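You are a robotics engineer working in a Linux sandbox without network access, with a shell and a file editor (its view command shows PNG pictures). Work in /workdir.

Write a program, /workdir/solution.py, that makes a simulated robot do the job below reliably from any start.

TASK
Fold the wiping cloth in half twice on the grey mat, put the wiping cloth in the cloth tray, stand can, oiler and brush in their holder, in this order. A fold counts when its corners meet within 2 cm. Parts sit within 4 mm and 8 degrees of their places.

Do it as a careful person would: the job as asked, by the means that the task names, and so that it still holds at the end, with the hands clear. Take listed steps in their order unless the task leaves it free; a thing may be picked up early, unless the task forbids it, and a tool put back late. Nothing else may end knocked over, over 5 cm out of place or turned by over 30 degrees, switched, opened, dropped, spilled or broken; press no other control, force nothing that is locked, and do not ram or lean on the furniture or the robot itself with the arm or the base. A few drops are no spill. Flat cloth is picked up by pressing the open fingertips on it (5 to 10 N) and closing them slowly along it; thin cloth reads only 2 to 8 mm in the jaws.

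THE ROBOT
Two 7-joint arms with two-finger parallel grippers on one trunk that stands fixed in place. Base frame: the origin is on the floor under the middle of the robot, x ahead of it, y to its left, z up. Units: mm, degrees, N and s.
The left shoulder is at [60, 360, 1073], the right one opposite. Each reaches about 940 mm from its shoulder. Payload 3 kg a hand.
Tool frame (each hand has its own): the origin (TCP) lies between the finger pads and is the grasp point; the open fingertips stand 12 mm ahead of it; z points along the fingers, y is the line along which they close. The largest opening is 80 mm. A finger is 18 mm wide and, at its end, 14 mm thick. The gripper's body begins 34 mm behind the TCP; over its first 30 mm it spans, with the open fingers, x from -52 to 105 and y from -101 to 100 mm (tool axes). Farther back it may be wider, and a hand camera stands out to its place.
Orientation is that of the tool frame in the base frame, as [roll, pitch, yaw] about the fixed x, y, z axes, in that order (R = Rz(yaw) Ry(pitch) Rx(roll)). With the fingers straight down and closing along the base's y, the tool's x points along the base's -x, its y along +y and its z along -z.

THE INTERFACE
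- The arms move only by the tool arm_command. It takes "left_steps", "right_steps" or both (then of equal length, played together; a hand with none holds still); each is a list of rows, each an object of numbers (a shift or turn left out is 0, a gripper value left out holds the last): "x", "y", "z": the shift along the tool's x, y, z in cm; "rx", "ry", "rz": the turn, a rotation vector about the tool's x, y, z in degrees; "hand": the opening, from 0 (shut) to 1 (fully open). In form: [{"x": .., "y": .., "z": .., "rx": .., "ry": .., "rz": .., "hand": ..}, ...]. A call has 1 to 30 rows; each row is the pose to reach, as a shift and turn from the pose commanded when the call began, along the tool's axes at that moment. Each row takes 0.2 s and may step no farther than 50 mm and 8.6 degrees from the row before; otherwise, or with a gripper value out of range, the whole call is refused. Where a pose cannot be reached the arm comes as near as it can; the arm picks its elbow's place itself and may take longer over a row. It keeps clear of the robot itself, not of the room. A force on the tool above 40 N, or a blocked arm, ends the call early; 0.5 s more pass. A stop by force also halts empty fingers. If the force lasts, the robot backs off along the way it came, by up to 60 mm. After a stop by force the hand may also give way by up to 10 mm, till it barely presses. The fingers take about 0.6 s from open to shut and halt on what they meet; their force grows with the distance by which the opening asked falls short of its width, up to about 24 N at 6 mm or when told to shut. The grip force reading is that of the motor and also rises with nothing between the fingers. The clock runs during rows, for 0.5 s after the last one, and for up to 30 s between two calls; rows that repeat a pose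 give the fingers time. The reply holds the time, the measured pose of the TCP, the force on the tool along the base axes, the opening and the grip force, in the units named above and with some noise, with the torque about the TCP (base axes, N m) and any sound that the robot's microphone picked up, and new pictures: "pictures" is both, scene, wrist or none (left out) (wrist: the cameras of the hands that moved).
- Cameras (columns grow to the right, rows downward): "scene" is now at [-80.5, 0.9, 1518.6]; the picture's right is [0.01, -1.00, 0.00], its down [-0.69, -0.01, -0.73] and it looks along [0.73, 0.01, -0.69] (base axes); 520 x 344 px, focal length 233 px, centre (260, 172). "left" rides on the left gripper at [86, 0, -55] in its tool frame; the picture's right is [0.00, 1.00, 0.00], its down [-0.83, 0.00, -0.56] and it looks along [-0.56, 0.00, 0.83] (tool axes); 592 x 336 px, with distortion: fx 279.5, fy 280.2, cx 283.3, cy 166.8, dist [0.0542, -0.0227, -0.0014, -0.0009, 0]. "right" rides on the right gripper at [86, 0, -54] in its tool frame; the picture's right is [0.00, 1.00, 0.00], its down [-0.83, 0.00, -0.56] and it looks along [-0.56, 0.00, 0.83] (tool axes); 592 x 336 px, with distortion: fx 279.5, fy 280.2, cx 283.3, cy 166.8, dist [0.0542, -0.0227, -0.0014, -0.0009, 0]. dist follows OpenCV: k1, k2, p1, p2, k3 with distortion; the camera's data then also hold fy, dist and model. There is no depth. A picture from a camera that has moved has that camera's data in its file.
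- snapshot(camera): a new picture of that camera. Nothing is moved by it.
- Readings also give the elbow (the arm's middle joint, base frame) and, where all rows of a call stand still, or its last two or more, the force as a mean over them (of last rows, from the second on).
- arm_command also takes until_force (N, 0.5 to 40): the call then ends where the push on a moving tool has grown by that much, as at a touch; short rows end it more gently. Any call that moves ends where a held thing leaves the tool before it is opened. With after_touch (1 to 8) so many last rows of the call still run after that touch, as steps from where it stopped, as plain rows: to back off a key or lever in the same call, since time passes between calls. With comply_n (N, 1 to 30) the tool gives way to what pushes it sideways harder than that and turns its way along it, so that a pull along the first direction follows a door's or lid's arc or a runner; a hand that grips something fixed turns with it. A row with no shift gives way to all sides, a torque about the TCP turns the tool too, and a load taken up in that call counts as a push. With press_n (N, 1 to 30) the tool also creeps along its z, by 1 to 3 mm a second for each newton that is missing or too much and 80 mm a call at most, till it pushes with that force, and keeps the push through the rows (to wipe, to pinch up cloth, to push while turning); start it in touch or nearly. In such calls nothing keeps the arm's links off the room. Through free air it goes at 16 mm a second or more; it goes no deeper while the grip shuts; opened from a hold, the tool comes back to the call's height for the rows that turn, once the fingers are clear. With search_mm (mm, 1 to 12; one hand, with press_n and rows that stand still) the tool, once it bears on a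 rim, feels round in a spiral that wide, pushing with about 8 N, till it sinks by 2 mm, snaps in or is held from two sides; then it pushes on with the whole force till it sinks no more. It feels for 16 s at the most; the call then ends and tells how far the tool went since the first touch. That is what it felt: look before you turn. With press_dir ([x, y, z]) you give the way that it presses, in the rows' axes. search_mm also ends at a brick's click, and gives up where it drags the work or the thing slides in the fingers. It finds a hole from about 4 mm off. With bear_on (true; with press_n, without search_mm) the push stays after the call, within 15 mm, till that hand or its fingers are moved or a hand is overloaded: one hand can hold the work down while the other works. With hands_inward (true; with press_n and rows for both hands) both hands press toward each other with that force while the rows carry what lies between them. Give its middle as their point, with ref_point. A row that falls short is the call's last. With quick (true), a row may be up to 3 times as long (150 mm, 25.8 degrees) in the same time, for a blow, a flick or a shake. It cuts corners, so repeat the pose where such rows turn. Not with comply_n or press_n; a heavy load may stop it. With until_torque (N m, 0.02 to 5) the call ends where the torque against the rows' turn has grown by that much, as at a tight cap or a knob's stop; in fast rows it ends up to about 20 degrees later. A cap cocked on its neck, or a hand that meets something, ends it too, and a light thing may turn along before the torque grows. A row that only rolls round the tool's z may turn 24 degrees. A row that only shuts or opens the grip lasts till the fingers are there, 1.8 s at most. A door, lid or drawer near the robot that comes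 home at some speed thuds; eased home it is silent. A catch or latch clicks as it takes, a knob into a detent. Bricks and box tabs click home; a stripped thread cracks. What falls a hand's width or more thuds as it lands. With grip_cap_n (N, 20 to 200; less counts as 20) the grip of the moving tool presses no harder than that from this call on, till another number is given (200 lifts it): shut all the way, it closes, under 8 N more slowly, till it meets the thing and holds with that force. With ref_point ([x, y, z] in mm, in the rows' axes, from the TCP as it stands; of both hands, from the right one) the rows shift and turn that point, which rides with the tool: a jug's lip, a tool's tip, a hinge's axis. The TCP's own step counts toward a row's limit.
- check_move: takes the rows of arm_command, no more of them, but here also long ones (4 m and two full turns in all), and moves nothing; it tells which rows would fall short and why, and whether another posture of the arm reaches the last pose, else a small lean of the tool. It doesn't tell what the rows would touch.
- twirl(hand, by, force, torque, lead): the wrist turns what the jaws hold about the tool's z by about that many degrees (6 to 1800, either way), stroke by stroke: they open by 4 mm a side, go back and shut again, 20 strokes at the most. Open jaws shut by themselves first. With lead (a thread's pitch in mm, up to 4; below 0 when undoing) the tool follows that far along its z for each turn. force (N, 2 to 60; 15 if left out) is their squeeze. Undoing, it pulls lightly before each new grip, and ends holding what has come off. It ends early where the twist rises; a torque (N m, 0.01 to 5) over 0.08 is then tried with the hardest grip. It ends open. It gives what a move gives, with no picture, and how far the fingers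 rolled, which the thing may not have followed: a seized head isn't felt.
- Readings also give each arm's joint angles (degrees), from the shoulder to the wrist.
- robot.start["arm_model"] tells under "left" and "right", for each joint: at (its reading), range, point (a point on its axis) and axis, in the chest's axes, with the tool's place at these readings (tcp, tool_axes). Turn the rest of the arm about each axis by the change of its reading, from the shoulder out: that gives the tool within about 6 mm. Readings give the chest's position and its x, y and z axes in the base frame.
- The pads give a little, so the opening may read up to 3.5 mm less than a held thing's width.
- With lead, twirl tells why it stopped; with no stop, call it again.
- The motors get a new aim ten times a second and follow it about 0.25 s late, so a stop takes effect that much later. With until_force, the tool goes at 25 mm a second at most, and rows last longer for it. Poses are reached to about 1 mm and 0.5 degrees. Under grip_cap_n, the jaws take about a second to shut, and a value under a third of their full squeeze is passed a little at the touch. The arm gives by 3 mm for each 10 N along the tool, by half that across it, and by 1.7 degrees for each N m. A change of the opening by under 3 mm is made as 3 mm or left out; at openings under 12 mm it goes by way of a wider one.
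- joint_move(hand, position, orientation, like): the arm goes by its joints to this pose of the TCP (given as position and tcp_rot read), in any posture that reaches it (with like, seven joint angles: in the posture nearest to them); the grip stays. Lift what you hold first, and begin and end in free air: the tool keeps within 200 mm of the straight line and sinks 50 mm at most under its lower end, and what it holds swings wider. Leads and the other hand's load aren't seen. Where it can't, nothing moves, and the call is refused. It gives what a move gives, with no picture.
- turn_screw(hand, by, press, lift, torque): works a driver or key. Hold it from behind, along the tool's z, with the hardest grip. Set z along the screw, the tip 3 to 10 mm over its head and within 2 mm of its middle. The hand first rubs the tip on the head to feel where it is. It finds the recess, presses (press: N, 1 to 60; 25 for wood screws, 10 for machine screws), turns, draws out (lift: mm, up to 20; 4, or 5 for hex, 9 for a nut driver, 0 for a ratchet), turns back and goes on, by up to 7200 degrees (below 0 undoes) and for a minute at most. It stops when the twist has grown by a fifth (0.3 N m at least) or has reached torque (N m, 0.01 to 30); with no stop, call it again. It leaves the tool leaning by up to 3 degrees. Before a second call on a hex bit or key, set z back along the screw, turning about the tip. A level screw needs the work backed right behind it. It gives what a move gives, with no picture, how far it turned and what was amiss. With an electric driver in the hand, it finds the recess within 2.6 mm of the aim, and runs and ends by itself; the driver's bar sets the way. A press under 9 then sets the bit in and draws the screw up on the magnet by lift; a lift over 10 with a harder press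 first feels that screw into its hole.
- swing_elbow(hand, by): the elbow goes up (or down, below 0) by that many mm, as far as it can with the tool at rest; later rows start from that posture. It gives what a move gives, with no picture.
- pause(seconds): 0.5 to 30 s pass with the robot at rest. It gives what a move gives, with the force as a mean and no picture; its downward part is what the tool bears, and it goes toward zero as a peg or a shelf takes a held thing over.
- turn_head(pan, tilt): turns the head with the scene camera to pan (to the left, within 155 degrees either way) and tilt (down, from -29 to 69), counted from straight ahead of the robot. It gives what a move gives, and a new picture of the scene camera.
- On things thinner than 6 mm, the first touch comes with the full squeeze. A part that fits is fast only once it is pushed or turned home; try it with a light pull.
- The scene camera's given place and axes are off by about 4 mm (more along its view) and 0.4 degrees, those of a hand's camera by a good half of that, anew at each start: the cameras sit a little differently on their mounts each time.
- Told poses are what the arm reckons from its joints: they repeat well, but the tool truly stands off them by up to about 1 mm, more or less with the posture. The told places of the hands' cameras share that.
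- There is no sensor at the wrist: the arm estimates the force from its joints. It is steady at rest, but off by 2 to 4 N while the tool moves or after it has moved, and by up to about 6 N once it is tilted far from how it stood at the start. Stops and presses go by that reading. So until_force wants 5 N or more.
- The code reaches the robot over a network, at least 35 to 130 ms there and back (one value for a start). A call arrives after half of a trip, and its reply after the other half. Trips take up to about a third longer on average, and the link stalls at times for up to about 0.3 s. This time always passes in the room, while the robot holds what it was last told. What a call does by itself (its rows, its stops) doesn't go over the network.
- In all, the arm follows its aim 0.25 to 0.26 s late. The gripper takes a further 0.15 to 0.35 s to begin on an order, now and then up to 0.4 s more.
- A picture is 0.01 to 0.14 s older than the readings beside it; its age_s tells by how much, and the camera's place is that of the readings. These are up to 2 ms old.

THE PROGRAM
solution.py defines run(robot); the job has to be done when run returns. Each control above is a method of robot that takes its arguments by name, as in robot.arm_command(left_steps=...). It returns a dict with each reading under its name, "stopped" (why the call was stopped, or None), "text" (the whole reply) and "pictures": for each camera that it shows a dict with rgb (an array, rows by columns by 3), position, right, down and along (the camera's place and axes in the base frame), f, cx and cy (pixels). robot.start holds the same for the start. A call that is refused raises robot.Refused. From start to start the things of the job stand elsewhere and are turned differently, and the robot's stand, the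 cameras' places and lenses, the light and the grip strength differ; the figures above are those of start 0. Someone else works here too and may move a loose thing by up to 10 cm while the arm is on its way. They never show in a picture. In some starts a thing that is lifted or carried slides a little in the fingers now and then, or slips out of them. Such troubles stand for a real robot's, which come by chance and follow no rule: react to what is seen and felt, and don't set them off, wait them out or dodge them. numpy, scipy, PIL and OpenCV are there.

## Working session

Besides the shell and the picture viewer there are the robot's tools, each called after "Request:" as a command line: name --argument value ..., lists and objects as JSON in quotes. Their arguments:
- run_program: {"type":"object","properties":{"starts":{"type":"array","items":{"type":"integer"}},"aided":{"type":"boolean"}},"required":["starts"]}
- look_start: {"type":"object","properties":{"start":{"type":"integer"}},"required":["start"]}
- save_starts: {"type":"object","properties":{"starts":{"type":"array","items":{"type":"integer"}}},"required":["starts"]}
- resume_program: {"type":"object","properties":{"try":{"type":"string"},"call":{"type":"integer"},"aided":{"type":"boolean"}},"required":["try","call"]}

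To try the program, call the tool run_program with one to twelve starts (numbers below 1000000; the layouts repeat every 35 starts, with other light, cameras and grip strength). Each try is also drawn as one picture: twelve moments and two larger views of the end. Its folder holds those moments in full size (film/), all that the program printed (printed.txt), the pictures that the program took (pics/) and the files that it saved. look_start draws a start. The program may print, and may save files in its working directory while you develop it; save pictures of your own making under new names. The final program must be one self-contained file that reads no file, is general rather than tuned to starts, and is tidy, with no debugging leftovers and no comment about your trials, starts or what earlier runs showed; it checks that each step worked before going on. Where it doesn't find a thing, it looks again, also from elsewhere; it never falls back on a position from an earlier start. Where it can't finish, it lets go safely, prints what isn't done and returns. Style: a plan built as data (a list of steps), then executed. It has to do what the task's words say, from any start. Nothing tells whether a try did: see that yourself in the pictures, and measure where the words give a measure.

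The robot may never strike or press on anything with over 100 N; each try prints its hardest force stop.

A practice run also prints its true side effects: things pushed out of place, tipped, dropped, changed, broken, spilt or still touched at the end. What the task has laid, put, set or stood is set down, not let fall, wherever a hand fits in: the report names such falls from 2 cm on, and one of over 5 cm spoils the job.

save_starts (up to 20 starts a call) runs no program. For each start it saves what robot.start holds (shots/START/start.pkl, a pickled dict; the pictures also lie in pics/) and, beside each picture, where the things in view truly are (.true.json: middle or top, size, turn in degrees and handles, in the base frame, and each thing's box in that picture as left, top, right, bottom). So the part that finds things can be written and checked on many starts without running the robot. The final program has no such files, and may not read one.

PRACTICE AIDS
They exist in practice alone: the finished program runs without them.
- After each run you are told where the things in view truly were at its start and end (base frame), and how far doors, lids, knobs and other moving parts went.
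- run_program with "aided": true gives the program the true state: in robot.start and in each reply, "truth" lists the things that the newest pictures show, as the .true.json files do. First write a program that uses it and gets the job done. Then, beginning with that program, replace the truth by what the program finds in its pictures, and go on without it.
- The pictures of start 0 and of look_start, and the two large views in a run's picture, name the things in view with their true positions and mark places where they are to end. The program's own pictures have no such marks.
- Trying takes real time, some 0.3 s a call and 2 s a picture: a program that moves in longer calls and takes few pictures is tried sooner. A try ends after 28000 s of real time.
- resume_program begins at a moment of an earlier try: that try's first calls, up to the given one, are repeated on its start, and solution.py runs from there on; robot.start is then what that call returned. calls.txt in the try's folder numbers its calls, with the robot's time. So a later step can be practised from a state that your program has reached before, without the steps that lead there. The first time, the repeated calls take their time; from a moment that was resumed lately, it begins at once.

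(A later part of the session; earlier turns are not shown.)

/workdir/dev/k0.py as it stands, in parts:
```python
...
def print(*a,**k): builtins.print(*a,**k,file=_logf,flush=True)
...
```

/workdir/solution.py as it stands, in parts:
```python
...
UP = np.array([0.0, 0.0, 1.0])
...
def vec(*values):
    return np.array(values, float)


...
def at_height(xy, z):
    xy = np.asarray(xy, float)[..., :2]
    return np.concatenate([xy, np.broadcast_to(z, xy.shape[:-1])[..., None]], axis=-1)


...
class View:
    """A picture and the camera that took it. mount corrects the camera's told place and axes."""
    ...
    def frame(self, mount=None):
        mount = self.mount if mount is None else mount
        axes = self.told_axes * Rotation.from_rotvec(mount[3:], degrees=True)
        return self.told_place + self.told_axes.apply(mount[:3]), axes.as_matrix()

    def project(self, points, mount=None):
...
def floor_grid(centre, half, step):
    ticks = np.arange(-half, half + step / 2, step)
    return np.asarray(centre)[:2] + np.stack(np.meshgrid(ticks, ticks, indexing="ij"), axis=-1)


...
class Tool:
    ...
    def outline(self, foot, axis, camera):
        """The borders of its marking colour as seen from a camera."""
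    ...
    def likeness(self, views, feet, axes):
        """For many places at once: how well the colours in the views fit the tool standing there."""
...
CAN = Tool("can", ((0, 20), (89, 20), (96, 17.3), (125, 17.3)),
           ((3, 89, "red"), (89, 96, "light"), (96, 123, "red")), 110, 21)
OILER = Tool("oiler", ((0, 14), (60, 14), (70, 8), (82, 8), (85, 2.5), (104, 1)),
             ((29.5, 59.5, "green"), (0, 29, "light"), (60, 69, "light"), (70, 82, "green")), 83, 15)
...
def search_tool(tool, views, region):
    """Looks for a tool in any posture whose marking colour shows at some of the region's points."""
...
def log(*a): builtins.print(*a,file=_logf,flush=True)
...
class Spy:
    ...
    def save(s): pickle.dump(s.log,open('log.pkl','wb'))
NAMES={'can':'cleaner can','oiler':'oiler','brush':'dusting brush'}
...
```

Request:
run_program --starts '[35,36,37,38,39,40,41,42,43,44,45,46]' --aided true

```text
start 35: the program ran to its end; ended at 547 s after 241 calls; force stops 0; side effects: none; picture: runs/040_start35/film.png
truly, at the start (base frame, mm): wiping cloth middle [765.0, 195.0, 742.0], its own corners [[604.0, 327.0, 741.0], [633.0, 33.0, 741.0], [926.0, 79.0, 741.0], [899.0, 343.0, 741.0]], 95% lying open; grey mat top [760.0, 200.0, 740.0], turned -90.0 degrees; cloth tray top [818.0, -135.0, 744.0], turned -90.0 degrees; cleaner can middle [654.0, -308.0, 802.0], turned -65.0 degrees; oiler middle [858.0, -324.0, 792.0], turned -79.0 degrees; dusting brush middle [785.0, -331.0, 799.0], turned -78.0 degrees
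truly, at the end (base frame, mm): wiping cloth middle [819.0, -133.0, 748.0], its own corners [[741.0, -196.0, 747.0], [740.0, -200.0, 749.0], [743.0, -199.0, 750.0], [747.0, -196.0, 745.0]], 26% lying open; grey mat top [760.0, 200.0, 740.0], turned -90.0 degrees; cloth tray top [818.0, -135.0, 744.0], turned -90.0 degrees; cleaner can middle [641.0, -82.0, 808.0], turned -65.0 degrees; oiler middle [641.0, -142.0, 798.0], turned 146.0 degrees; dusting brush middle [642.0, -192.0, 805.0], turned -64.0 degrees; cloth tray middle [818.0, -135.0, 755.0], turned -90.0 degrees
ERROR check the result Failed('no pose to look from')
fold 5 fold 10 put  9 [551.7 -13.9]

start 36: the program ran to its end; ended at 497 s after 211 calls; force stops 0; side effects: none; picture: runs/040_start36/film.png
truly, at the start (base frame, mm): wiping cloth middle [765.0, 195.0, 742.0], its own corners [[604.0, 327.0, 741.0], [633.0, 33.0, 741.0], [926.0, 79.0, 741.0], [899.0, 343.0, 741.0]], 95% lying open; grey mat top [760.0, 200.0, 740.0], turned -90.0 degrees; cloth tray top [818.0, -135.0, 744.0], turned -90.0 degrees; cleaner can middle [628.0, -323.0, 802.0], turned -94.0 degrees; oiler middle [731.0, -333.0, 792.0], turned -125.0 degrees; dusting brush middle [849.0, -315.0, 799.0], turned -89.0 degrees; cloth tray middle [818.0, -135.0, 755.0], turned -90.0 degrees
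truly, at the end (base frame, mm): wiping cloth middle [821.0, -137.0, 748.0], its own corners [[746.0, -203.0, 747.0], [748.0, -209.0, 749.0], [751.0, -208.0, 750.0], [751.0, -202.0, 745.0]], 27% lying open; grey mat top [760.0, 200.0, 740.0], turned -90.0 degrees; cloth tray top [818.0, -135.0, 744.0], turned -90.0 degrees; cleaner can middle [641.0, -83.0, 808.0], turned -94.0 degrees; oiler middle [641.0, -144.0, 798.0], turned -94.0 degrees; dusting brush middle [642.0, -192.0, 805.0], turned -73.0 degrees; cloth tray middle [818.0, -135.0, 755.0], turned -90.0 degrees
ERROR check the result Failed('no pose to look from')
fold 7 fold 12 put  9 [550.2 -15.4]

start 37: the program ran to its end; ended at 500 s after 213 calls; force stops 0; side effects: none; picture: runs/040_start37/film.png
truly, at the start (base frame, mm): wiping cloth middle [765.0, 195.0, 742.0], its own corners [[604.0, 327.0, 741.0], [633.0, 33.0, 741.0], [926.0, 79.0, 741.0], [899.0, 343.0, 741.0]], 95% lying open; grey mat top [760.0, 200.0, 740.0], turned -90.0 degrees; cloth tray top [818.0, -135.0, 744.0], turned -90.0 degrees; cleaner can middle [600.0, -264.0, 802.0], turned -120.0 degrees; oiler middle [651.0, -328.0, 792.0], turned -87.0 degrees; dusting brush middle [716.0, -311.0, 799.0], turned -97.0 degrees; cloth tray middle [818.0, -135.0, 755.0], turned -90.0 degrees
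truly, at the end (base frame, mm): wiping cloth middle [817.0, -134.0, 748.0], its own corners [[749.0, -202.0, 747.0], [740.0, -204.0, 749.0], [740.0, -202.0, 750.0], [750.0, -199.0, 745.0]], 26% lying open; grey mat top [760.0, 200.0, 740.0], turned -90.0 degrees; cloth tray top [818.0, -135.0, 744.0], turned -90.0 degrees; cleaner can middle [642.0, -82.0, 808.0], turned -119.0 degrees; oiler middle [642.0, -142.0, 798.0], turned -56.0 degrees; dusting brush middle [641.0, -194.0, 805.0], turned -70.0 degrees
fold 4 fold 10 put  12 [550.7 -15. ]

start 38: the program ran to its end; ended at 573 s after 249 calls; force stops 0; side effects: none; picture: runs/040_start38/film.png
truly, at the start (base frame, mm): wiping cloth middle [765.0, 195.0, 742.0], its own corners [[604.0, 327.0, 741.0], [633.0, 33.0, 741.0], [926.0, 79.0, 741.0], [899.0, 343.0, 741.0]], 95% lying open; grey mat top [760.0, 200.0, 740.0], turned -90.0 degrees; cloth tray top [818.0, -135.0, 744.0], turned -90.0 degrees; cleaner can middle [596.0, -336.0, 802.0], turned -70.0 degrees; oiler middle [828.0, -326.0, 792.0], turned -91.0 degrees; dusting brush middle [704.0, -327.0, 799.0], turned -98.0 degrees; cloth tray middle [818.0, -135.0, 755.0], turned -90.0 degrees
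truly, at the end (base frame, mm): wiping cloth middle [818.0, -132.0, 748.0], its own corners [[741.0, -196.0, 747.0], [739.0, -198.0, 749.0], [741.0, -197.0, 750.0], [748.0, -196.0, 745.0]], 26% lying open; grey mat top [760.0, 200.0, 740.0], turned -90.0 degrees; cloth tray top [818.0, -135.0, 744.0], turned -90.0 degrees; cleaner can middle [641.0, -84.0, 808.0], turned -70.0 degrees; oiler middle [642.0, -144.0, 798.0], turned -61.0 degrees; dusting brush middle [641.0, -192.0, 805.0], turned -84.0 degrees; cloth tray middle [818.0, -135.0, 755.0], turned -90.0 degrees
ERROR check the result Failed('no pose to look from')
fold 4 fold 8 put  10 [549.1 -15.1]

start 39: the program ran to its end; ended at 521 s after 223 calls; force stops 0; side effects: none; picture: runs/040_start39/film.png
truly, at the start (base frame, mm): wiping cloth middle [765.0, 195.0, 742.0], its own corners [[604.0, 327.0, 741.0], [633.0, 33.0, 741.0], [926.0, 79.0, 741.0], [899.0, 343.0, 741.0]], 95% lying open; grey mat top [760.0, 200.0, 740.0], turned -90.0 degrees; cloth tray top [818.0, -135.0, 744.0], turned -90.0 degrees; cleaner can middle [586.0, -308.0, 802.0], turned -89.0 degrees; oiler middle [734.0, -287.0, 792.0], turned -116.0 degrees; dusting brush middle [706.0, -337.0, 799.0], turned -56.0 degrees; cloth tray middle [818.0, -135.0, 755.0], turned -90.0 degrees
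truly, at the end (base frame, mm): wiping cloth middle [819.0, -135.0, 748.0], its own corners [[747.0, -202.0, 747.0], [744.0, -207.0, 749.0], [745.0, -203.0, 750.0], [752.0, -201.0, 745.0]], 25% lying open; grey mat top [760.0, 200.0, 740.0], turned -90.0 degrees; cloth tray top [818.0, -135.0, 744.0], turned -90.0 degrees; cleaner can middle [641.0, -84.0, 808.0], turned -90.0 degrees; oiler middle [642.0, -144.0, 798.0], turned 20.0 degrees; dusting brush middle [642.0, -193.0, 805.0], turned -41.0 degrees
fold 7 fold 7 put  11 [550.4 -15.1]

start 40: the program ran to its end; ended at 485 s after 204 calls; force stops 0; side effects: none; picture: runs/040_start40/film.png
truly, at the start (base frame, mm): wiping cloth middle [765.0, 195.0, 742.0], its own corners [[604.0, 327.0, 741.0], [633.0, 33.0, 741.0], [926.0, 79.0, 741.0], [899.0, 343.0, 741.0]], 95% lying open; grey mat top [760.0, 200.0, 740.0], turned -90.0 degrees; cloth tray top [818.0, -135.0, 744.0], turned -90.0 degrees; cleaner can middle [646.0, -328.0, 802.0], turned -85.0 degrees; oiler middle [732.0, -332.0, 792.0], turned -68.0 degrees; dusting brush middle [739.0, -285.0, 799.0], turned -76.0 degrees; cloth tray middle [818.0, -135.0, 755.0], turned -90.0 degrees
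truly, at the end (base frame, mm): wiping cloth middle [819.0, -134.0, 748.0], its own corners [[740.0, -196.0, 747.0], [738.0, -196.0, 749.0], [740.0, -195.0, 750.0], [747.0, -197.0, 745.0]], 27% lying open; grey mat top [760.0, 200.0, 740.0], turned -90.0 degrees; cloth tray top [818.0, -135.0, 744.0], turned -90.0 degrees; cleaner can middle [642.0, -83.0, 808.0], turned -84.0 degrees; oiler middle [642.0, -142.0, 798.0], turned -53.0 degrees; dusting brush middle [642.0, -192.0, 805.0], turned -61.0 degrees; cloth tray middle [818.0, -135.0, 755.0], turned -90.0 degrees
ERROR check the result Failed('no pose to look from')
fold 5 fold 8 put  10 [549.4 -13.7]

start 41: the program ran to its end; ended at 465 s after 198 calls; force stops 0; side effects: none; picture: runs/040_start41/film.png
truly, at the start (base frame, mm): wiping cloth middle [765.0, 195.0, 742.0], its own corners [[604.0, 327.0, 741.0], [633.0, 33.0, 741.0], [926.0, 79.0, 741.0], [899.0, 343.0, 741.0]], 95% lying open; grey mat top [760.0, 200.0, 740.0], turned -90.0 degrees; cloth tray top [818.0, -135.0, 744.0], turned -90.0 degrees; cleaner can middle [593.0, -320.0, 802.0], turned -77.0 degrees; oiler middle [790.0, -349.0, 792.0], turned -107.0 degrees; dusting brush middle [780.0, -280.0, 799.0], turned -112.0 degrees; cloth tray middle [818.0, -135.0, 755.0], turned -90.0 degrees
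truly, at the end (base frame, mm): wiping cloth middle [817.0, -133.0, 748.0], its own corners [[744.0, -200.0, 747.0], [741.0, -202.0, 749.0], [742.0, -199.0, 750.0], [749.0, -199.0, 745.0]], 27% lying open; grey mat top [760.0, 200.0, 740.0], turned -90.0 degrees; cloth tray top [818.0, -135.0, 744.0], turned -90.0 degrees; cleaner can middle [641.0, -83.0, 808.0], turned -77.0 degrees; oiler middle [642.0, -144.0, 798.0], turned -93.0 degrees; dusting brush middle [643.0, -193.0, 805.0], turned -97.0 degrees
fold 5 fold 5 put  9 [550. -17.]

start 42: the program ran to its end; ended at 502 s after 222 calls; force stops 0; side effects: none; picture: runs/040_start42/film.png
truly, at the start (base frame, mm): wiping cloth middle [765.0, 195.0, 742.0], its own corners [[604.0, 327.0, 741.0], [633.0, 33.0, 741.0], [926.0, 79.0, 741.0], [899.0, 343.0, 741.0]], 95% lying open; grey mat top [760.0, 200.0, 740.0], turned -90.0 degrees; cloth tray top [818.0, -135.0, 744.0], turned -90.0 degrees; cleaner can middle [611.0, -287.0, 802.0], turned -114.0 degrees; oiler middle [692.0, -314.0, 792.0], turned -59.0 degrees; dusting brush middle [764.0, -346.0, 799.0], turned -54.0 degrees; cloth tray middle [818.0, -135.0, 755.0], turned -90.0 degrees
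truly, at the end (base frame, mm): wiping cloth middle [818.0, -138.0, 748.0], its own corners [[749.0, -205.0, 747.0], [744.0, -210.0, 749.0], [744.0, -207.0, 750.0], [752.0, -204.0, 745.0]], 27% lying open; grey mat top [760.0, 200.0, 740.0], turned -90.0 degrees; cloth tray top [818.0, -135.0, 744.0], turned -90.0 degrees; cleaner can middle [643.0, -82.0, 808.0], turned -114.0 degrees; oiler middle [643.0, -144.0, 798.0], turned -30.0 degrees; dusting brush middle [643.0, -193.0, 805.0], turned -39.0 degrees
fold 4 fold 7 put  11 [549.9 -16.2]

start 43: the program ran to its end; ended at 501 s after 219 calls; force stops 0; side effects: none; picture: runs/040_start43/film.png
truly, at the start (base frame, mm): wiping cloth middle [765.0, 195.0, 742.0], its own corners [[604.0, 327.0, 741.0], [633.0, 33.0, 741.0], [926.0, 79.0, 741.0], [899.0, 343.0, 741.0]], 95% lying open; grey mat top [760.0, 200.0, 740.0], turned -90.0 degrees; cloth tray top [818.0, -135.0, 744.0], turned -90.0 degrees; cleaner can middle [646.0, -303.0, 802.0], turned -76.0 degrees; oiler middle [798.0, -352.0, 792.0], turned -103.0 degrees; dusting brush middle [818.0, -302.0, 799.0], turned -71.0 degrees
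truly, at the end (base frame, mm): wiping cloth middle [822.0, -135.0, 748.0], its own corners [[746.0, -203.0, 747.0], [745.0, -202.0, 749.0], [748.0, -200.0, 751.0], [753.0, -204.0, 745.0]], 26% lying open; grey mat top [760.0, 200.0, 740.0], turned -90.0 degrees; cloth tray top [818.0, -135.0, 744.0], turned -90.0 degrees; cleaner can middle [643.0, -82.0, 808.0], turned -69.0 degrees; oiler middle [642.0, -142.0, 798.0], turned -73.0 degrees; dusting brush middle [643.0, -192.0, 805.0], turned -56.0 degrees
fold 4 fold 12 put  9 [548.6 -14.7]

start 44: the program ran to its end; ended at 471 s after 211 calls; force stops 0; side effects: ck brush on the floor; picture: runs/040_start44/film.png
truly, at the start (base frame, mm): wiping cloth middle [765.0, 195.0, 742.0], its own corners [[604.0, 327.0, 741.0], [633.0, 33.0, 741.0], [926.0, 79.0, 741.0], [899.0, 343.0, 741.0]], 95% lying open; grey mat top [760.0, 200.0, 740.0], turned -90.0 degrees; cloth tray top [818.0, -135.0, 744.0], turned -90.0 degrees; cleaner can middle [641.0, -308.0, 802.0], turned -69.0 degrees; oiler middle [719.0, -327.0, 792.0], turned -75.0 degrees; dusting brush middle [799.0, -278.0, 799.0], turned -113.0 degrees
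truly, at the end (base frame, mm): wiping cloth middle [817.0, -137.0, 748.0], its own corners [[748.0, -205.0, 747.0], [740.0, -208.0, 749.0], [740.0, -204.0, 750.0], [750.0, -204.0, 745.0]], 26% lying open; grey mat top [760.0, 200.0, 740.0], turned -90.0 degrees; cloth tray top [818.0, -135.0, 744.0], turned -90.0 degrees; cleaner can middle [642.0, -83.0, 808.0], turned -69.0 degrees; oiler middle [641.0, -142.0, 798.0], turned -44.0 degrees; dusting brush middle [519.0, -733.0, 11.0], turned 153.0 degrees; cloth tray middle [818.0, -135.0, 755.0], turned -90.0 degrees
ERROR stand the brush in the holder Failed('cannot find the brush')
fold 4 fold 7 put  11 [548.7 -13.2]

start 45: the program ran to its end; ended at 498 s after 215 calls; force stops 0; side effects: none; picture: runs/040_start45/film.png
truly, at the start (base frame, mm): wiping cloth middle [765.0, 195.0, 742.0], its own corners [[604.0, 327.0, 741.0], [633.0, 33.0, 741.0], [926.0, 79.0, 741.0], [899.0, 343.0, 741.0]], 95% lying open; grey mat top [760.0, 200.0, 740.0], turned -90.0 degrees; cloth tray top [818.0, -135.0, 744.0], turned -90.0 degrees; cleaner can middle [596.0, -272.0, 802.0], turned -82.0 degrees; oiler middle [614.0, -340.0, 792.0], turned -60.0 degrees; dusting brush middle [753.0, -283.0, 799.0], turned -121.0 degrees; cloth tray middle [818.0, -135.0, 755.0], turned -90.0 degrees
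truly, at the end (base frame, mm): wiping cloth middle [824.0, -135.0, 748.0], its own corners [[750.0, -202.0, 747.0], [750.0, -204.0, 749.0], [754.0, -203.0, 750.0], [755.0, -203.0, 745.0]], 25% lying open; grey mat top [760.0, 200.0, 740.0], turned -90.0 degrees; cloth tray top [818.0, -135.0, 744.0], turned -90.0 degrees; cleaner can middle [642.0, -83.0, 808.0], turned -83.0 degrees; oiler middle [642.0, -143.0, 798.0], turned -19.0 degrees; dusting brush middle [643.0, -193.0, 805.0], turned -106.0 degrees
fold 4 fold 11 put  6 [550.6 -16.4]

start 46: the program ran to its end; ended at 531 s after 238 calls; force stops 0; side effects: none; picture: runs/040_start46/film.png
truly, at the start (base frame, mm): wiping cloth middle [765.0, 195.0, 742.0], its own corners [[604.0, 327.0, 741.0], [633.0, 33.0, 741.0], [926.0, 79.0, 741.0], [899.0, 343.0, 741.0]], 95% lying open; grey mat top [760.0, 200.0, 740.0], turned -90.0 degrees; cloth tray top [818.0, -135.0, 744.0], turned -90.0 degrees; cleaner can middle [666.0, -322.0, 802.0], turned -116.0 degrees; oiler middle [604.0, -308.0, 792.0], turned -100.0 degrees; dusting brush middle [852.0, -298.0, 799.0], turned -61.0 degrees
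truly, at the end (base frame, mm): wiping cloth middle [819.0, -136.0, 748.0], its own corners [[750.0, -204.0, 747.0], [744.0, -208.0, 749.0], [744.0, -205.0, 750.0], [753.0, -203.0, 745.0]], 26% lying open; grey mat top [760.0, 200.0, 740.0], turned -90.0 degrees; cloth tray top [818.0, -135.0, 744.0], turned -90.0 degrees; cleaner can middle [642.0, -83.0, 808.0], turned -116.0 degrees; oiler middle [642.0, -143.0, 798.0], turned -70.0 degrees; dusting brush middle [642.0, -192.0, 805.0], turned -46.0 degrees
fold 6 fold 8 put  11 [550.3 -15.1]
```

```bash
cd /workdir/runs; grep "STEP stand the brush" -A60 040_start44/log.txt | grep -v "taken\|share" | cut -c1-210 | head -36; echo; grep "STEP check" -A70 040_start36/log.txt | grep -v "taken" | cut -c1-160 | head -40
```

```text
STEP stand the brush in the holder
[152] look>travel t=352.1  | r [ 774.5 -338.7 1056.8   70.1    0.2   -0.1] F[-0.6, 2.0, -1.0] o=29.8 g=0.0 
[153] g>find_tools>look>picture t=None right 
[154] look>travel t=355.5  | r [ 735.  -277.8 1056.4   -0.1   -0.     0.1] F[-0.4, 1.8, -0.9] o=29.8 g=0.1 
[155] g>find_tools>look>picture t=None right 
[156] look>travel t=359.2  | r [ 761.1 -174.7 1041.2  -69.9   10.    -0.2] F[-0.4, 3.9, -1.7] o=29.8 g=0.1 
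[157] g>find_tools>look>picture t=None right 
FIND brush at [ 799. -278.  740.] tilt 0 err [-1.4  0.1 -1.1] 0.0
GRIP [ 797.6 -277.9  827.9   30.    20.     0. ] 41.684532942084644
[158] pick_up>travel t=365.1  | r [ 797.7 -278.4  881.9   29.8   20.    -0.1] F[0.4, 1.0, 0.7] o=36.7 g=0.1 
[159] pick_up>g>still_there>picture t=None right 
STILL True brush at [ 799. -278.  740.] tilt 0 err [ 0.   1.1 -1.1] 0.0
[160] stand_in_holder>pick_up t=368.0  | r [ 799.5 -277.4  830.1   29.8   20.    -0.1] F[0.3, 2.2, 0.8] o=36.7 g=0.0 
[161] stand_in_holder>pick_up t=369.1  | r [ 798.7 -276.9  828.3   30.3   20.    -0.1] F[0.5, 2.1, 0.4] o=36.7 g=0.0 
[162] pick_up>g>still_there>picture t=None right 
STILL True brush at [ 799. -278.  740.] tilt 0 err [-0.3  0.6 -1.1] 0.0
[163] stand_in_holder>pick_up t=370.1  | r [ 798.7 -276.9  828.4   30.3   20.    -0.1] F[0.5, 2.0, 0.5] o=36.7 g=0.1 
[164] pick_up>close_on>jaws t=372.9  | r [ 798.7 -276.9  828.3   30.3   20.    -0.1] F[0.5, 2.1, 0.5] o=17.3 g=40.0 
ROUTE [ 798.7 -277.4  786.8   30.3] [ 734.5 -262.2  786.8   30.3] [ 670.3 -247.   786.8   37.6] [ 670.3 -247.   786.8   45. ]
[165] stand_in_holder>carry_to_hole t=376.0  | r [ 725.3 -258.9  876.9   31.2   20.1   -0.2] F[0.9, 1.0, -1.7] o=0.0 g=30.3 stopped in row 10 (right hand): the held thing left the tool; the commanded pose is no
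[166] look>travel t=379.0  | r [ 702.9 -319.  1056.5   69.9   -0.    -0.2] F[0.6, 2.1, -1.3] o=0.0 g=29.9 
      ['heard: thud']
[167] g>find_tools>look>picture t=None right 
[168] look>travel t=382.5  | r [ 662.1 -259.6 1056.8    0.1    0.1    0. ] F[0.8, 2.1, -0.3] o=0.0 g=29.6 
[169] g>find_tools>look>picture t=None right 
[170] look>travel t=386.1  | r [ 688.2 -156.  1041.2  -70.1    9.8    0.1] F[-1.3, 1.2, 0.9] o=0.0 g=30.0 
[171] g>find_tools>look>picture t=None right 
[172] find_tools>glance>park>swing t=391.3  
[173] g>find_tools>glance>scene t=392.5  
[174] look>travel t=396.5  | r [ 646.3 -249.3 1056.2   94.9   -0.1    0.2] F[0.9, 3.5, 0.3] o=0.0 g=29.9 
[175] g>find_tools>look>picture t=None right 
[176] look>travel t=400.0  | r [ 583.7 -212.5 1056.3   25.1   -0.    -0.2] F[-1.2, 2.2, -0.9] o=0.0 g=30.1 
[177] g>find_tools>look>picture t=None right 
[178] look>travel t=403.6  | r [ 563.2 -108.3 1041.5  -44.8    9.9   -0.1] F[-0.2, 1.6, 0.2] o=0.0 g=30.6 
[179] g>find_tools>look>picture t=None right 
[180] find_tools>glance>park>swing t=407.7  

STEP check the result
[182] look>travel t=428.8  | r [ 690.5 -168.8 1159.     0.2  -15.4   -0.1] F[0.0, 0.1, -0.7] o=33.0 g=0.1 
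[183] g>find_cloth>look>picture t=None right 
   fit [748.63, -60.55, 747.15, -207.37, 897.71, -208.56, 898.31, -61.63] 1.0
CLOTH [ 748.6  -60.5  747.2 -207.4  897.7 -208.6  898.3  -61.6] [150.1 146.9] -0.4 TRUE [ 746 -203  747  748 -209  749  751 -208  750  751 -202  745]
[184] look>travel t=433.3  | r [ 621.  -199.1 1058.6   70.1    0.1    0.2] F[1.7, -0.6, -0.6] o=33.0 g=0.1 
[185] g>find_tools>look>picture t=None right 
[186] look>travel t=436.9  | r [ 578.5 -139.5 1057.7    0.1    0.1   -0. ] F[1.2, -0.8, -1.1] o=33.0 g=0.1 
[187] g>find_tools>look>picture t=None right 
[188] look>travel t=440.7  | r [ 604.1  -36.4 1042.6  -69.9   10.2   -0. ] F[0.8, -1.7, -0.6] o=33.0 g=0.1 
[189] g>find_tools>look>picture t=None right 
   share 0.29
   share 0.23
   share 0.66
[190] find_tools>glance>park>swing t=449.0  
[191] g>find_tools>glance>scene t=450.1  
[192] look>travel t=454.3  | r [ 647.2 -176.5 1058.5   95.    -0.2    0. ] F[-0.3, -1.7, -0.6] o=33.0 g=0.1 
[193] g>find_tools>look>picture t=None right 
[194] look>travel t=457.9  | r [ 584.1 -140.6 1058.3   25.2    0.3   -0. ] F[0.6, -1.6, -0.5] o=33.0 g=0.0 
[195] g>find_tools>look>picture t=None right 
[196] look>travel t=461.7  | r [ 564.1  -36.  1042.9  -45.     9.9   -0.1] F[1.0, -2.1, -0.4] o=33.0 g=0.0 
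[197] g>find_tools>look>picture t=None right 
   share 0.27
   share 0.25
[198] find_tools>glance>park>swing t=468.7  
[199] g>find_tools>glance>scene t=470.1  
[200] look>travel t=474.8  | r [ 673.3 -171.2 1058.   120.    -0.     0.1] F[0.2, -1.4, -0.7] o=33.0 g=0.1 
[201] g>find_tools>look>picture t=None right 
[202] look>travel t=478.4  | r [ 600.6 -164.9 1058.8   50.2    0.1    0.2] F[1.5, -1.0, -0.9] o=33.0 g=0.1 
[203] g>find_tools>look>picture t=None right 
[204] look>travel t=482.2  | r [ 538.4  -78.4 1043.1  -20.    10.3    0.2] F[0.8, -2.7, -0.5] o=33.0 g=0.0 
[205] g>find_tools>look>picture t=None right 
   share 0.29
   share 0.41
[206] find_tools>glance>park>swing t=488.0  
[207] g>find_tools>glance>scene t=489.3  
[208] look>travel t=492.8  | r [ 620.  -173.  1058.1   70.     0.1   -0.1] F[0.5, -1.1, -1.5] o=33.0 g=0.0 
[209] g>find_tools>look>picture t=None right 
[210] look>travel t=496.4  | r [ 578.3 -113.9 1058.     0.2    0.1   -0.1] F[1.6, -1.2, -0.8] o=33.0 g=0.1 
[211] g>find_tools>look>picture t=None right 
```

```bash
cd /workdir/runs; for d in 040_start*; do echo == $d; grep -n "left the tool\|stand_up\|STILL False\|glance.*scene" $d/log.txt | grep -v "^.*      \[" | cut -c1-170 | head -12; done
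```

```text
== 040_start35
171:[107] g>find_tools>glance>scene t=261.3  
253:[143] stand_in_holder>carry_to_hole t=334.0  | r [ 816.9 -314.9  965.3   44.9    9.8   -0.3] F[1.7, -1.5, -1.0] o=4.4 g=0.0 stopped in row 13 (right hand): the held t
270:[151] stand_up>travel t=353.6  | r [ 752.3 -289.9  803.1  -25.    20.     0. ] F[0.5, -1.5, 0.4] o=29.9 g=0.0 
271:[152] stand_in_holder>stand_up t=356.0  | r [ 752.7 -290.1  757.6  -25.    20.     0. ] F[-0.1, -2.3, -1.3] o=29.9 g=0.1 
272:[153] stand_up>close_on>jaws t=358.2  | r [ 752.7 -290.1  757.6  -25.    20.1   -0. ] F[-0.5, -2.0, -0.9] o=26.7 g=40.4 
273:[154] stand_in_holder>stand_up t=364.2  | r [ 704.8 -300.1  949.9  -56.4  -22.9    0.1] F[2.9, -2.3, -3.8] o=26.7 g=40.5 
274:[155] stand_in_holder>stand_up t=370.1  | r [ 653.1 -309.8  822.4  -90.5  -68.7   -0.4] F[1.0, -4.9, -3.0] o=26.7 g=40.6 
275:[156] stand_up>lift t=372.0  | r [ 653.2 -309.7  810.3  -90.5  -68.7   -0.5] F[1.3, -5.2, -1.5] o=26.7 g=40.3 stopped in row 7 (right hand): the force on the tool cha
276:[157] stand_up>release>jaws t=373.9  | r [ 653.1 -309.7  810.2  -90.5  -68.7   -0.5] F[1.2, -5.3, -1.9] o=41.6 g=0.1 
292:[167] g>find_tools>glance>scene t=398.5  
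402:[221] g>find_tools>glance>scene t=505.2  
414:[229] g>find_tools>glance>scene t=522.7  
== 040_start36
77:[49] g>pinch_middle>jaws t=108.4  | l [707.6 297.7 754.2 -88.5   0.1   0.3] F[0.5, -0.7, 1.4] o=2.4 g=34.0 | r [714.2  31.9 754.1  91.5  -0.   -0.2] F[0.2, -0.5, 0.5] 
171:[107] g>find_tools>glance>scene t=276.1  
236:[137] g>find_tools>glance>scene t=340.9  
346:[191] g>find_tools>glance>scene t=450.1  
359:[199] g>find_tools>glance>scene t=470.1  
372:[207] g>find_tools>glance>scene t=489.3  
== 040_start37
77:[49] g>pinch_middle>jaws t=101.1  | l [709.3 299.6 754.4 -88.   -0.   -0.1] F[0.3, 1.5, 3.1] o=3.0 g=3.0 | r [716.6  34.6 755.3  91.7   0.2  -0.3] F[1.1, 1.2, 2.0] o=3
171:[107] g>find_tools>glance>scene t=264.6  
336:[184] g>find_tools>glance>scene t=436.0  
348:[192] g>find_tools>glance>scene t=453.6  
360:[200] g>find_tools>glance>scene t=470.8  
== 040_start38
171:[107] g>find_tools>glance>scene t=269.9  
334:[183] g>find_tools>glance>scene t=423.6  
346:[191] g>find_tools>glance>scene t=441.5  
358:[199] g>find_tools>glance>scene t=459.1  
370:[207] g>find_tools>glance>scene t=477.6  
382:[215] g>find_tools>glance>scene t=495.3  
409:[229] g>find_tools>glance>scene t=530.2  
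421:[237] g>find_tools>glance>scene t=547.9  
433:[245] g>find_tools>glance>scene t=566.0  
== 040_start39
171:[107] g>find_tools>glance>scene t=271.8  
335:[184] g>find_tools>glance>scene t=429.1  
349:[192] g>find_tools>glance>scene t=450.7  
362:[200] g>find_tools>glance>scene t=470.1  
374:[208] g>find_tools>glance>scene t=487.5  
386:[216] g>find_tools>glance>scene t=505.3  
== 040_start40
171:[107] g>find_tools>glance>scene t=270.6  
336:[184] g>find_tools>glance>scene t=440.7  
349:[192] g>find_tools>glance>scene t=460.7  
361:[200] g>find_tools>glance>scene t=478.0  
== 040_start41
171:[107] g>find_tools>glance>scene t=269.2  
334:[183] g>find_tools>glance>scene t=428.2  
347:[191] g>find_tools>glance>scene t=448.1  
== 040_start42
171:[107] g>find_tools>glance>scene t=265.6  
334:[183] g>find_tools>glance>scene t=416.4  
346:[191] g>find_tools>glance>scene t=433.8  
358:[199] g>find_tools>glance>scene t=451.4  
370:[207] g>find_tools>glance>scene t=468.8  
382:[215] g>find_tools>glance>scene t=486.1  
== 040_start43
182:[114] g>find_tools>glance>scene t=283.8  
216:[128] stand_in_holder>carry_to_hole t=315.7  | r [ 641.9 -256.6  895.7   30.2   19.5   -0. ] F[-0.2, 0.3, -0.9] o=0.0 g=22.0 stopped in row 9 (right hand): the held t
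232:[136] g>find_tools>glance>scene t=334.5  
244:[144] g>find_tools>glance>scene t=352.0  
== 040_start44
171:[107] g>find_tools>glance>scene t=264.3  
298:[165] stand_in_holder>carry_to_hole t=376.0  | r [ 725.3 -258.9  876.9   31.2   20.1   -0.2] F[0.9, 1.0, -1.7] o=0.0 g=30.3 stopped in row 10 (right hand): the held t
311:[173] g>find_tools>glance>scene t=392.5  
323:[181] g>find_tools>glance>scene t=408.9  
335:[189] g>find_tools>glance>scene t=425.2  
347:[197] g>find_tools>glance>scene t=442.1  
359:[205] g>find_tools>glance>scene t=458.8  
== 040_start45
171:[107] g>find_tools>glance>scene t=268.1  
236:[137] g>find_tools>glance>scene t=327.8  
348:[192] g>find_tools>glance>scene t=449.6  
360:[200] g>find_tools>glance>scene t=466.0  
372:[208] g>find_tools>glance>scene t=482.3  
== 040_start46
171:[107] g>find_tools>glance>scene t=263.2  
187:[115] g>find_tools>glance>scene t=283.9  
248:[145] g>find_tools>glance>scene t=343.1  
358:[199] g>find_tools>glance>scene t=446.6  
371:[207] g>find_tools>glance>scene t=465.3  
383:[215] g>find_tools>glance>scene t=482.2  
395:[223] g>find_tools>glance>scene t=498.7  
407:[231] g>find_tools>glance>scene t=515.4  
```

```bash
cd /workdir/runs; show(){ awk -v a=$2 -v b=$3 'match($0,/^\[[0-9]+\]/){n=substr($0,2,RLENGTH-2)+0} n>=a&&n<=b' 040_start$1/log.txt | grep -v "taken\|picture t=None" | sed 's/F\[[^]]*\]//' | cut -c1-130; }; show 36 129 144; echo; show 43 106 123; echo; show 43 127 152
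```

```text
[129] release>lift t=322.1  | r [640.6 -83.6 911.4  30.   19.7   0.2]  o=49.6 g=0.1 
STEP stand the oiler in the holder
[130] look>travel t=325.3  | r [ 769.3 -383.3 1057.6   70.1   -0.     0.3]  o=49.6 g=0.0 
[132] look>travel t=329.0  | r [ 727.  -323.4 1057.9    0.     0.1   -0.2]  o=49.6 g=0.1 
[134] look>travel t=333.0  | r [ 752.8 -220.2 1042.9  -70.1   10.1    0.1]  o=49.6 g=0.0 
   share 0.25
   share 0.92
   share 0.9
[136] find_tools>glance>park>swing t=339.5  
[137] g>find_tools>glance>scene t=340.9  
[138] look>travel t=344.9  | r [ 736.9 -392.1 1058.1   94.9    0.1   -0.1]  o=49.6 g=0.1 
[140] look>travel t=348.6  | r [ 674.  -356.4 1058.4   25.    -0.     0.1]  o=49.6 g=0.1 
[142] look>travel t=352.4  | r [ 654.1 -251.6 1043.5  -45.    10.    -0.3]  o=49.6 g=0.0 
   share 0.76
   share 0.64
FIND oiler at [ 731. -333.  740.] tilt 0 err [-0.3  0.3  0.7] 0.0
FIND brush at [ 849. -315.  740.] tilt 0 err [-0.1 -0.1  0.7] 0.0
GRIP [ 730.7 -332.7  823.7   30.    20.     0. ] 67.29687925633746
[144] pick_up>travel t=358.7  | r [ 730.8 -333.1  870.    30.1   19.9    0.1]  o=35.7 g=0.2 

[106] put_in_tray t=262.3  | r [ 851.1 -133.5  776.1   90.4    0.1  -19.1]  o=4.3 g=30.7 
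[107] put_in_tray>let_go>jaws t=263.9  | r [ 851.1 -133.7  776.1   90.4    0.1  -19. ]  o=16.3 g=0.1 
[108] put_in_tray>let_go t=266.2  | r [ 863.1 -134.1  826.    90.4    0.1  -19.1]  o=16.3 g=0.0 
[109] park>travel t=270.4  | r [ 449.5 -428.4 1052.9   -0.2   -0.1   -0.2]  o=16.3 g=0.1 
[110] put_in_tray>park>swing t=275.2  
[111] look>travel t=278.6  | r [ 688.7 -169.4 1160.    -0.2  -14.7   -0.1]  o=16.3 g=0.1 
   fit [752.61, -56.61, 745.67, -200.48, 898.84, -208.08, 901.73, -60.0] 1.0
CLOTH [ 752.6  -56.6  745.7 -200.5  898.8 -208.1  901.7  -60. ] [151.2 146.1] -2.0 TRUE [ 746 -203  747  745 -202  749  748 -200  
STEP stand the can in the holder
[113] find_tools>glance>park>swing t=282.5  
[114] g>find_tools>glance>scene t=283.8  
[115] look>travel t=287.3  | r [ 594.1 -343.8 1060.    70.    -0.1   -0.2]  o=16.3 g=0.1 
[117] look>travel t=290.8  | r [ 552.5 -284.2 1060.     0.2   -0.    -0.3]  o=16.3 g=0.0 
[119] look>travel t=294.6  | r [ 578.4 -181.1 1044.7  -70.     9.8    0.1]  o=16.3 g=0.1 
   share 0.95
   share 0.95
   share 0.91
   share 0.91
   share 0.98
   share 0.98
FIND can at [ 646.  -303.   739.5] tilt 0 err [-0.5 -0.1  2.9] 0.0
FIND oiler at [ 798. -352.  740.] tilt 0 err [1.3 0.4 2.4] 0.0
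FIND brush at [ 818. -302.  740.] tilt 0 err [0.7 1.1 2.4] 0.0
GRIP [ 645.5 -303.1  852.4   30.    20.     0. ] 80.38909792415768
[121] pick_up>travel t=305.4  | r [ 645.4 -302.8  892.3   29.9   20.1    0.1]  o=54.2 g=0.0 
   share 0.86
STILL True can at [ 646.  -303.   739.5] tilt 0 err [-2.1 -1.1  2.9] 0.0
[123] stand_in_holder>pick_up t=307.8  | r [ 643.2 -303.5  855.7   29.9   20.1    0.1]  o=54.2 g=0.0 

[127] pick_up>close_on>jaws t=312.9  | r [ 644.4 -303.9  851.8   29.9   19.7   -0.2]  o=34.6 g=30.6 
ROUTE [ 643.9 -303.9  752.4   29.9] [ 642.7 -280.4  752.4   29.9] [ 641.5 -256.8  752.4   30. ] [ 641.5 -256.8  787.2   30. ]
[128] stand_in_holder>carry_to_hole t=315.7  | r [ 641.9 -256.6  895.7   30.2   19.5   -0. ]  o=0.0 g=22.0 stopped in row 9 (right
[129] look>travel t=318.8  | r [ 731.3 -362.3 1060.    69.8    0.1    0. ]  o=0.0 g=22.5 
[131] look>travel t=322.3  | r [ 689.8 -303.1 1060.2    0.1    0.1    0.1]  o=0.0 g=22.8 
[133] look>travel t=326.1  | r [ 716.1 -199.6 1044.9  -69.9   10.     0. ]  o=0.0 g=22.2 
   share 0.27
   share 0.84
   share 0.85
   share 0.93
   share 0.93
[135] find_tools>glance>park>swing t=333.2  
[136] g>find_tools>glance>scene t=334.5  
[137] look>travel t=338.5  | r [ 611.4 -302.1 1059.9   95.2   -0.1   -0.2]  o=0.0 g=22.8 
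[139] look>travel t=342.1  | r [ 548.4 -265.8 1060.    24.8   -0.    -0.1]  o=0.0 g=22.8 
[141] look>travel t=345.8  | r [ 528.  -161.5 1045.5  -44.9   10.    -0.2]  o=0.0 g=22.6 
   share 0.45
[143] find_tools>glance>park>swing t=350.7  
[144] g>find_tools>glance>scene t=352.0  
[145] look>travel t=356.7  | r [ 647.4 -303.6 1059.9  119.9    0.1    0.2]  o=0.0 g=23.0 
[147] look>travel t=360.2  | r [ 575.3 -297.9 1059.5   49.9    0.1   -0.1]  o=0.0 g=21.9 
[149] look>travel t=364.0  | r [ 512.2 -211.7 1045.   -20.    10.1   -0.1]  o=0.0 g=22.7 
   share 0.93
   share 0.94
FIND can at [ 642.  -261.   739.5] tilt 0 err [-0.7 -0.   2.9] 0.0
FIND oiler at [ 798. -352.  740.] tilt 0 err [ 0.4 -0.3  2.4] 0.0
FIND brush at [ 818. -302.  740.] tilt 0 err [-0.2  0.5  2.4] 0.0
GRIP [ 641.3 -261.   852.4   30.    20.     0. ] 60.94768672653181
[151] pick_up>travel t=369.9  | r [ 641.2 -260.9  892.5   30.1   20.1   -0.1]  o=55.1 g=0.0 
   share 0.89
STILL True can at [ 642.  -261.   739.5] tilt 0 err [-2.1 -0.8  2.9] 0.0
```

```bash
cd /workdir/dev; cat > t9.py <<'EOF'
import runpy,pickle,sys,glob,re,numpy as np
g=runpy.run_path('/workdir/solution.py'); globals().update({k:v for k,v in g.items() if not k.startswith('__') and k not in('log',)})
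from PIL import Image, ImageDraw
def load(run):
    L=dict(pickle.load(open(f'/workdir/runs/{run}/log.pkl','rb'))); txt=open(f'/workdir/runs/{run}/log.txt').read()
    fits=[eval(m) for m in re.findall(r'fit (\[[^\]]*\])',txt)]
    mount=np.array([f for f in fits if len(f)==13][0][-6:])
    ns=[int(n) for n in re.findall(r'\[(\d+)\] \S*find_tools>look>picture',txt)]
    return L,mount,ns
def truth(L,n):
    T={}
    for k in sorted(L):
        if k<=n:
            for t in L[k].get('truth') or []:
                if 'centre' in t: T[t['name']]=t
    return T
def draw(views,items,box=None):
    ims=[]
    for v in views:
        im=Image.fromarray(v.rgb.astype(np.uint8)).resize((1184,476),Image.LANCZOS); d=ImageDraw.Draw(im)
        for tool,foot,axis in items:
            for p in v.project(tool.outline(foot,axis,v.frame()[0])[0])*2+0.5: d.point(tuple(p),fill=(255,0,255))
        ims.append(im.crop((300,0,890,476)))
    return ims
if __name__=='__main__':
    G=g['search_tool'].__globals__; f=G['fit_tool']; out=[]
    for run,n0,tool in (('040_start36',131,OILER),('040_start43',130,CAN),('040_start36',185,CAN)):
        L,mount,ns=load(run); views=[View(L[n]['pictures']['right'],mount) for n in (n0,n0+2,n0+4)]
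        T=truth(L,n0+4)[NAMES[tool.name]]; c=vec(*T['centre'])
        region=np.vstack([at_height(floor_grid(c+(30,0,0),260,6).reshape(-1,2),740+h) for h in range(8,130,7)])
        got=[]
        def spy(tool,views,foot,axis,*a):
            r=f(tool,views,foot,axis,*a); got.append((tool,foot,axis)); print(run,'seed',foot,axis,'fit',r,'like',tool.likeness(views,foot[None],axis[None]),'true like',tool.likeness(views,(c-tool.length/2*UP)[None],UP[None]),'true fit',f(tool,views,c-tool.length/2*UP,UP,*a)); return r
        G['fit_tool']=spy; search_tool(tool,views,region); out.append(draw(views,got))
    im=Image.new('RGB',(1770,476*len(out)))
    for r,row in enumerate(out):
        for c,a in enumerate(row): im.paste(a,(c*590,r*476))
    im.resize((1400,int(im.height*1400/1770))).save('/workdir/pics/m.png')
EOF
cd /tmp/pf; python /workdir/dev/t9.py
```

```text
040_start36 seed [ 729.  -335.   759.5] [0. 0. 1.] fit (array([ 730.1, -333.7,  742.9]), array([0., 0., 1.]), np.float64(0.7064676616915423)) like [0.3] true like [0.3] true fit (array([ 730.7, -333.3,  742.6]), array([0., 0., 1.]), np.float64(0.7313432835820896))
040_start43 seed [ 640. -257.  744.] [0. 0. 1.] fit (array([ 640.7, -261.5,  742. ]), array([-0.,  0.,  1.]), np.float64(0.9006211180124224)) like [0.5] true like [0.5] true fit (array([ 640.7, -261.5,  742. ]), array([-0.,  0.,  1.]), np.float64(0.9006211180124224))
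040_start36 seed [656.8 -77.1 825.3] [-0.4 -0.2  0.9] fit (array([653.4, -78.3, 829.5]), array([-0.4, -0.1,  0.9]), np.float64(0.3770053475935829)) like [0.5] true like [0.5] true fit (array([642.4, -83.3, 747.2]), array([-0.,  0.,  1.]), np.float64(0.7804232804232805))
```

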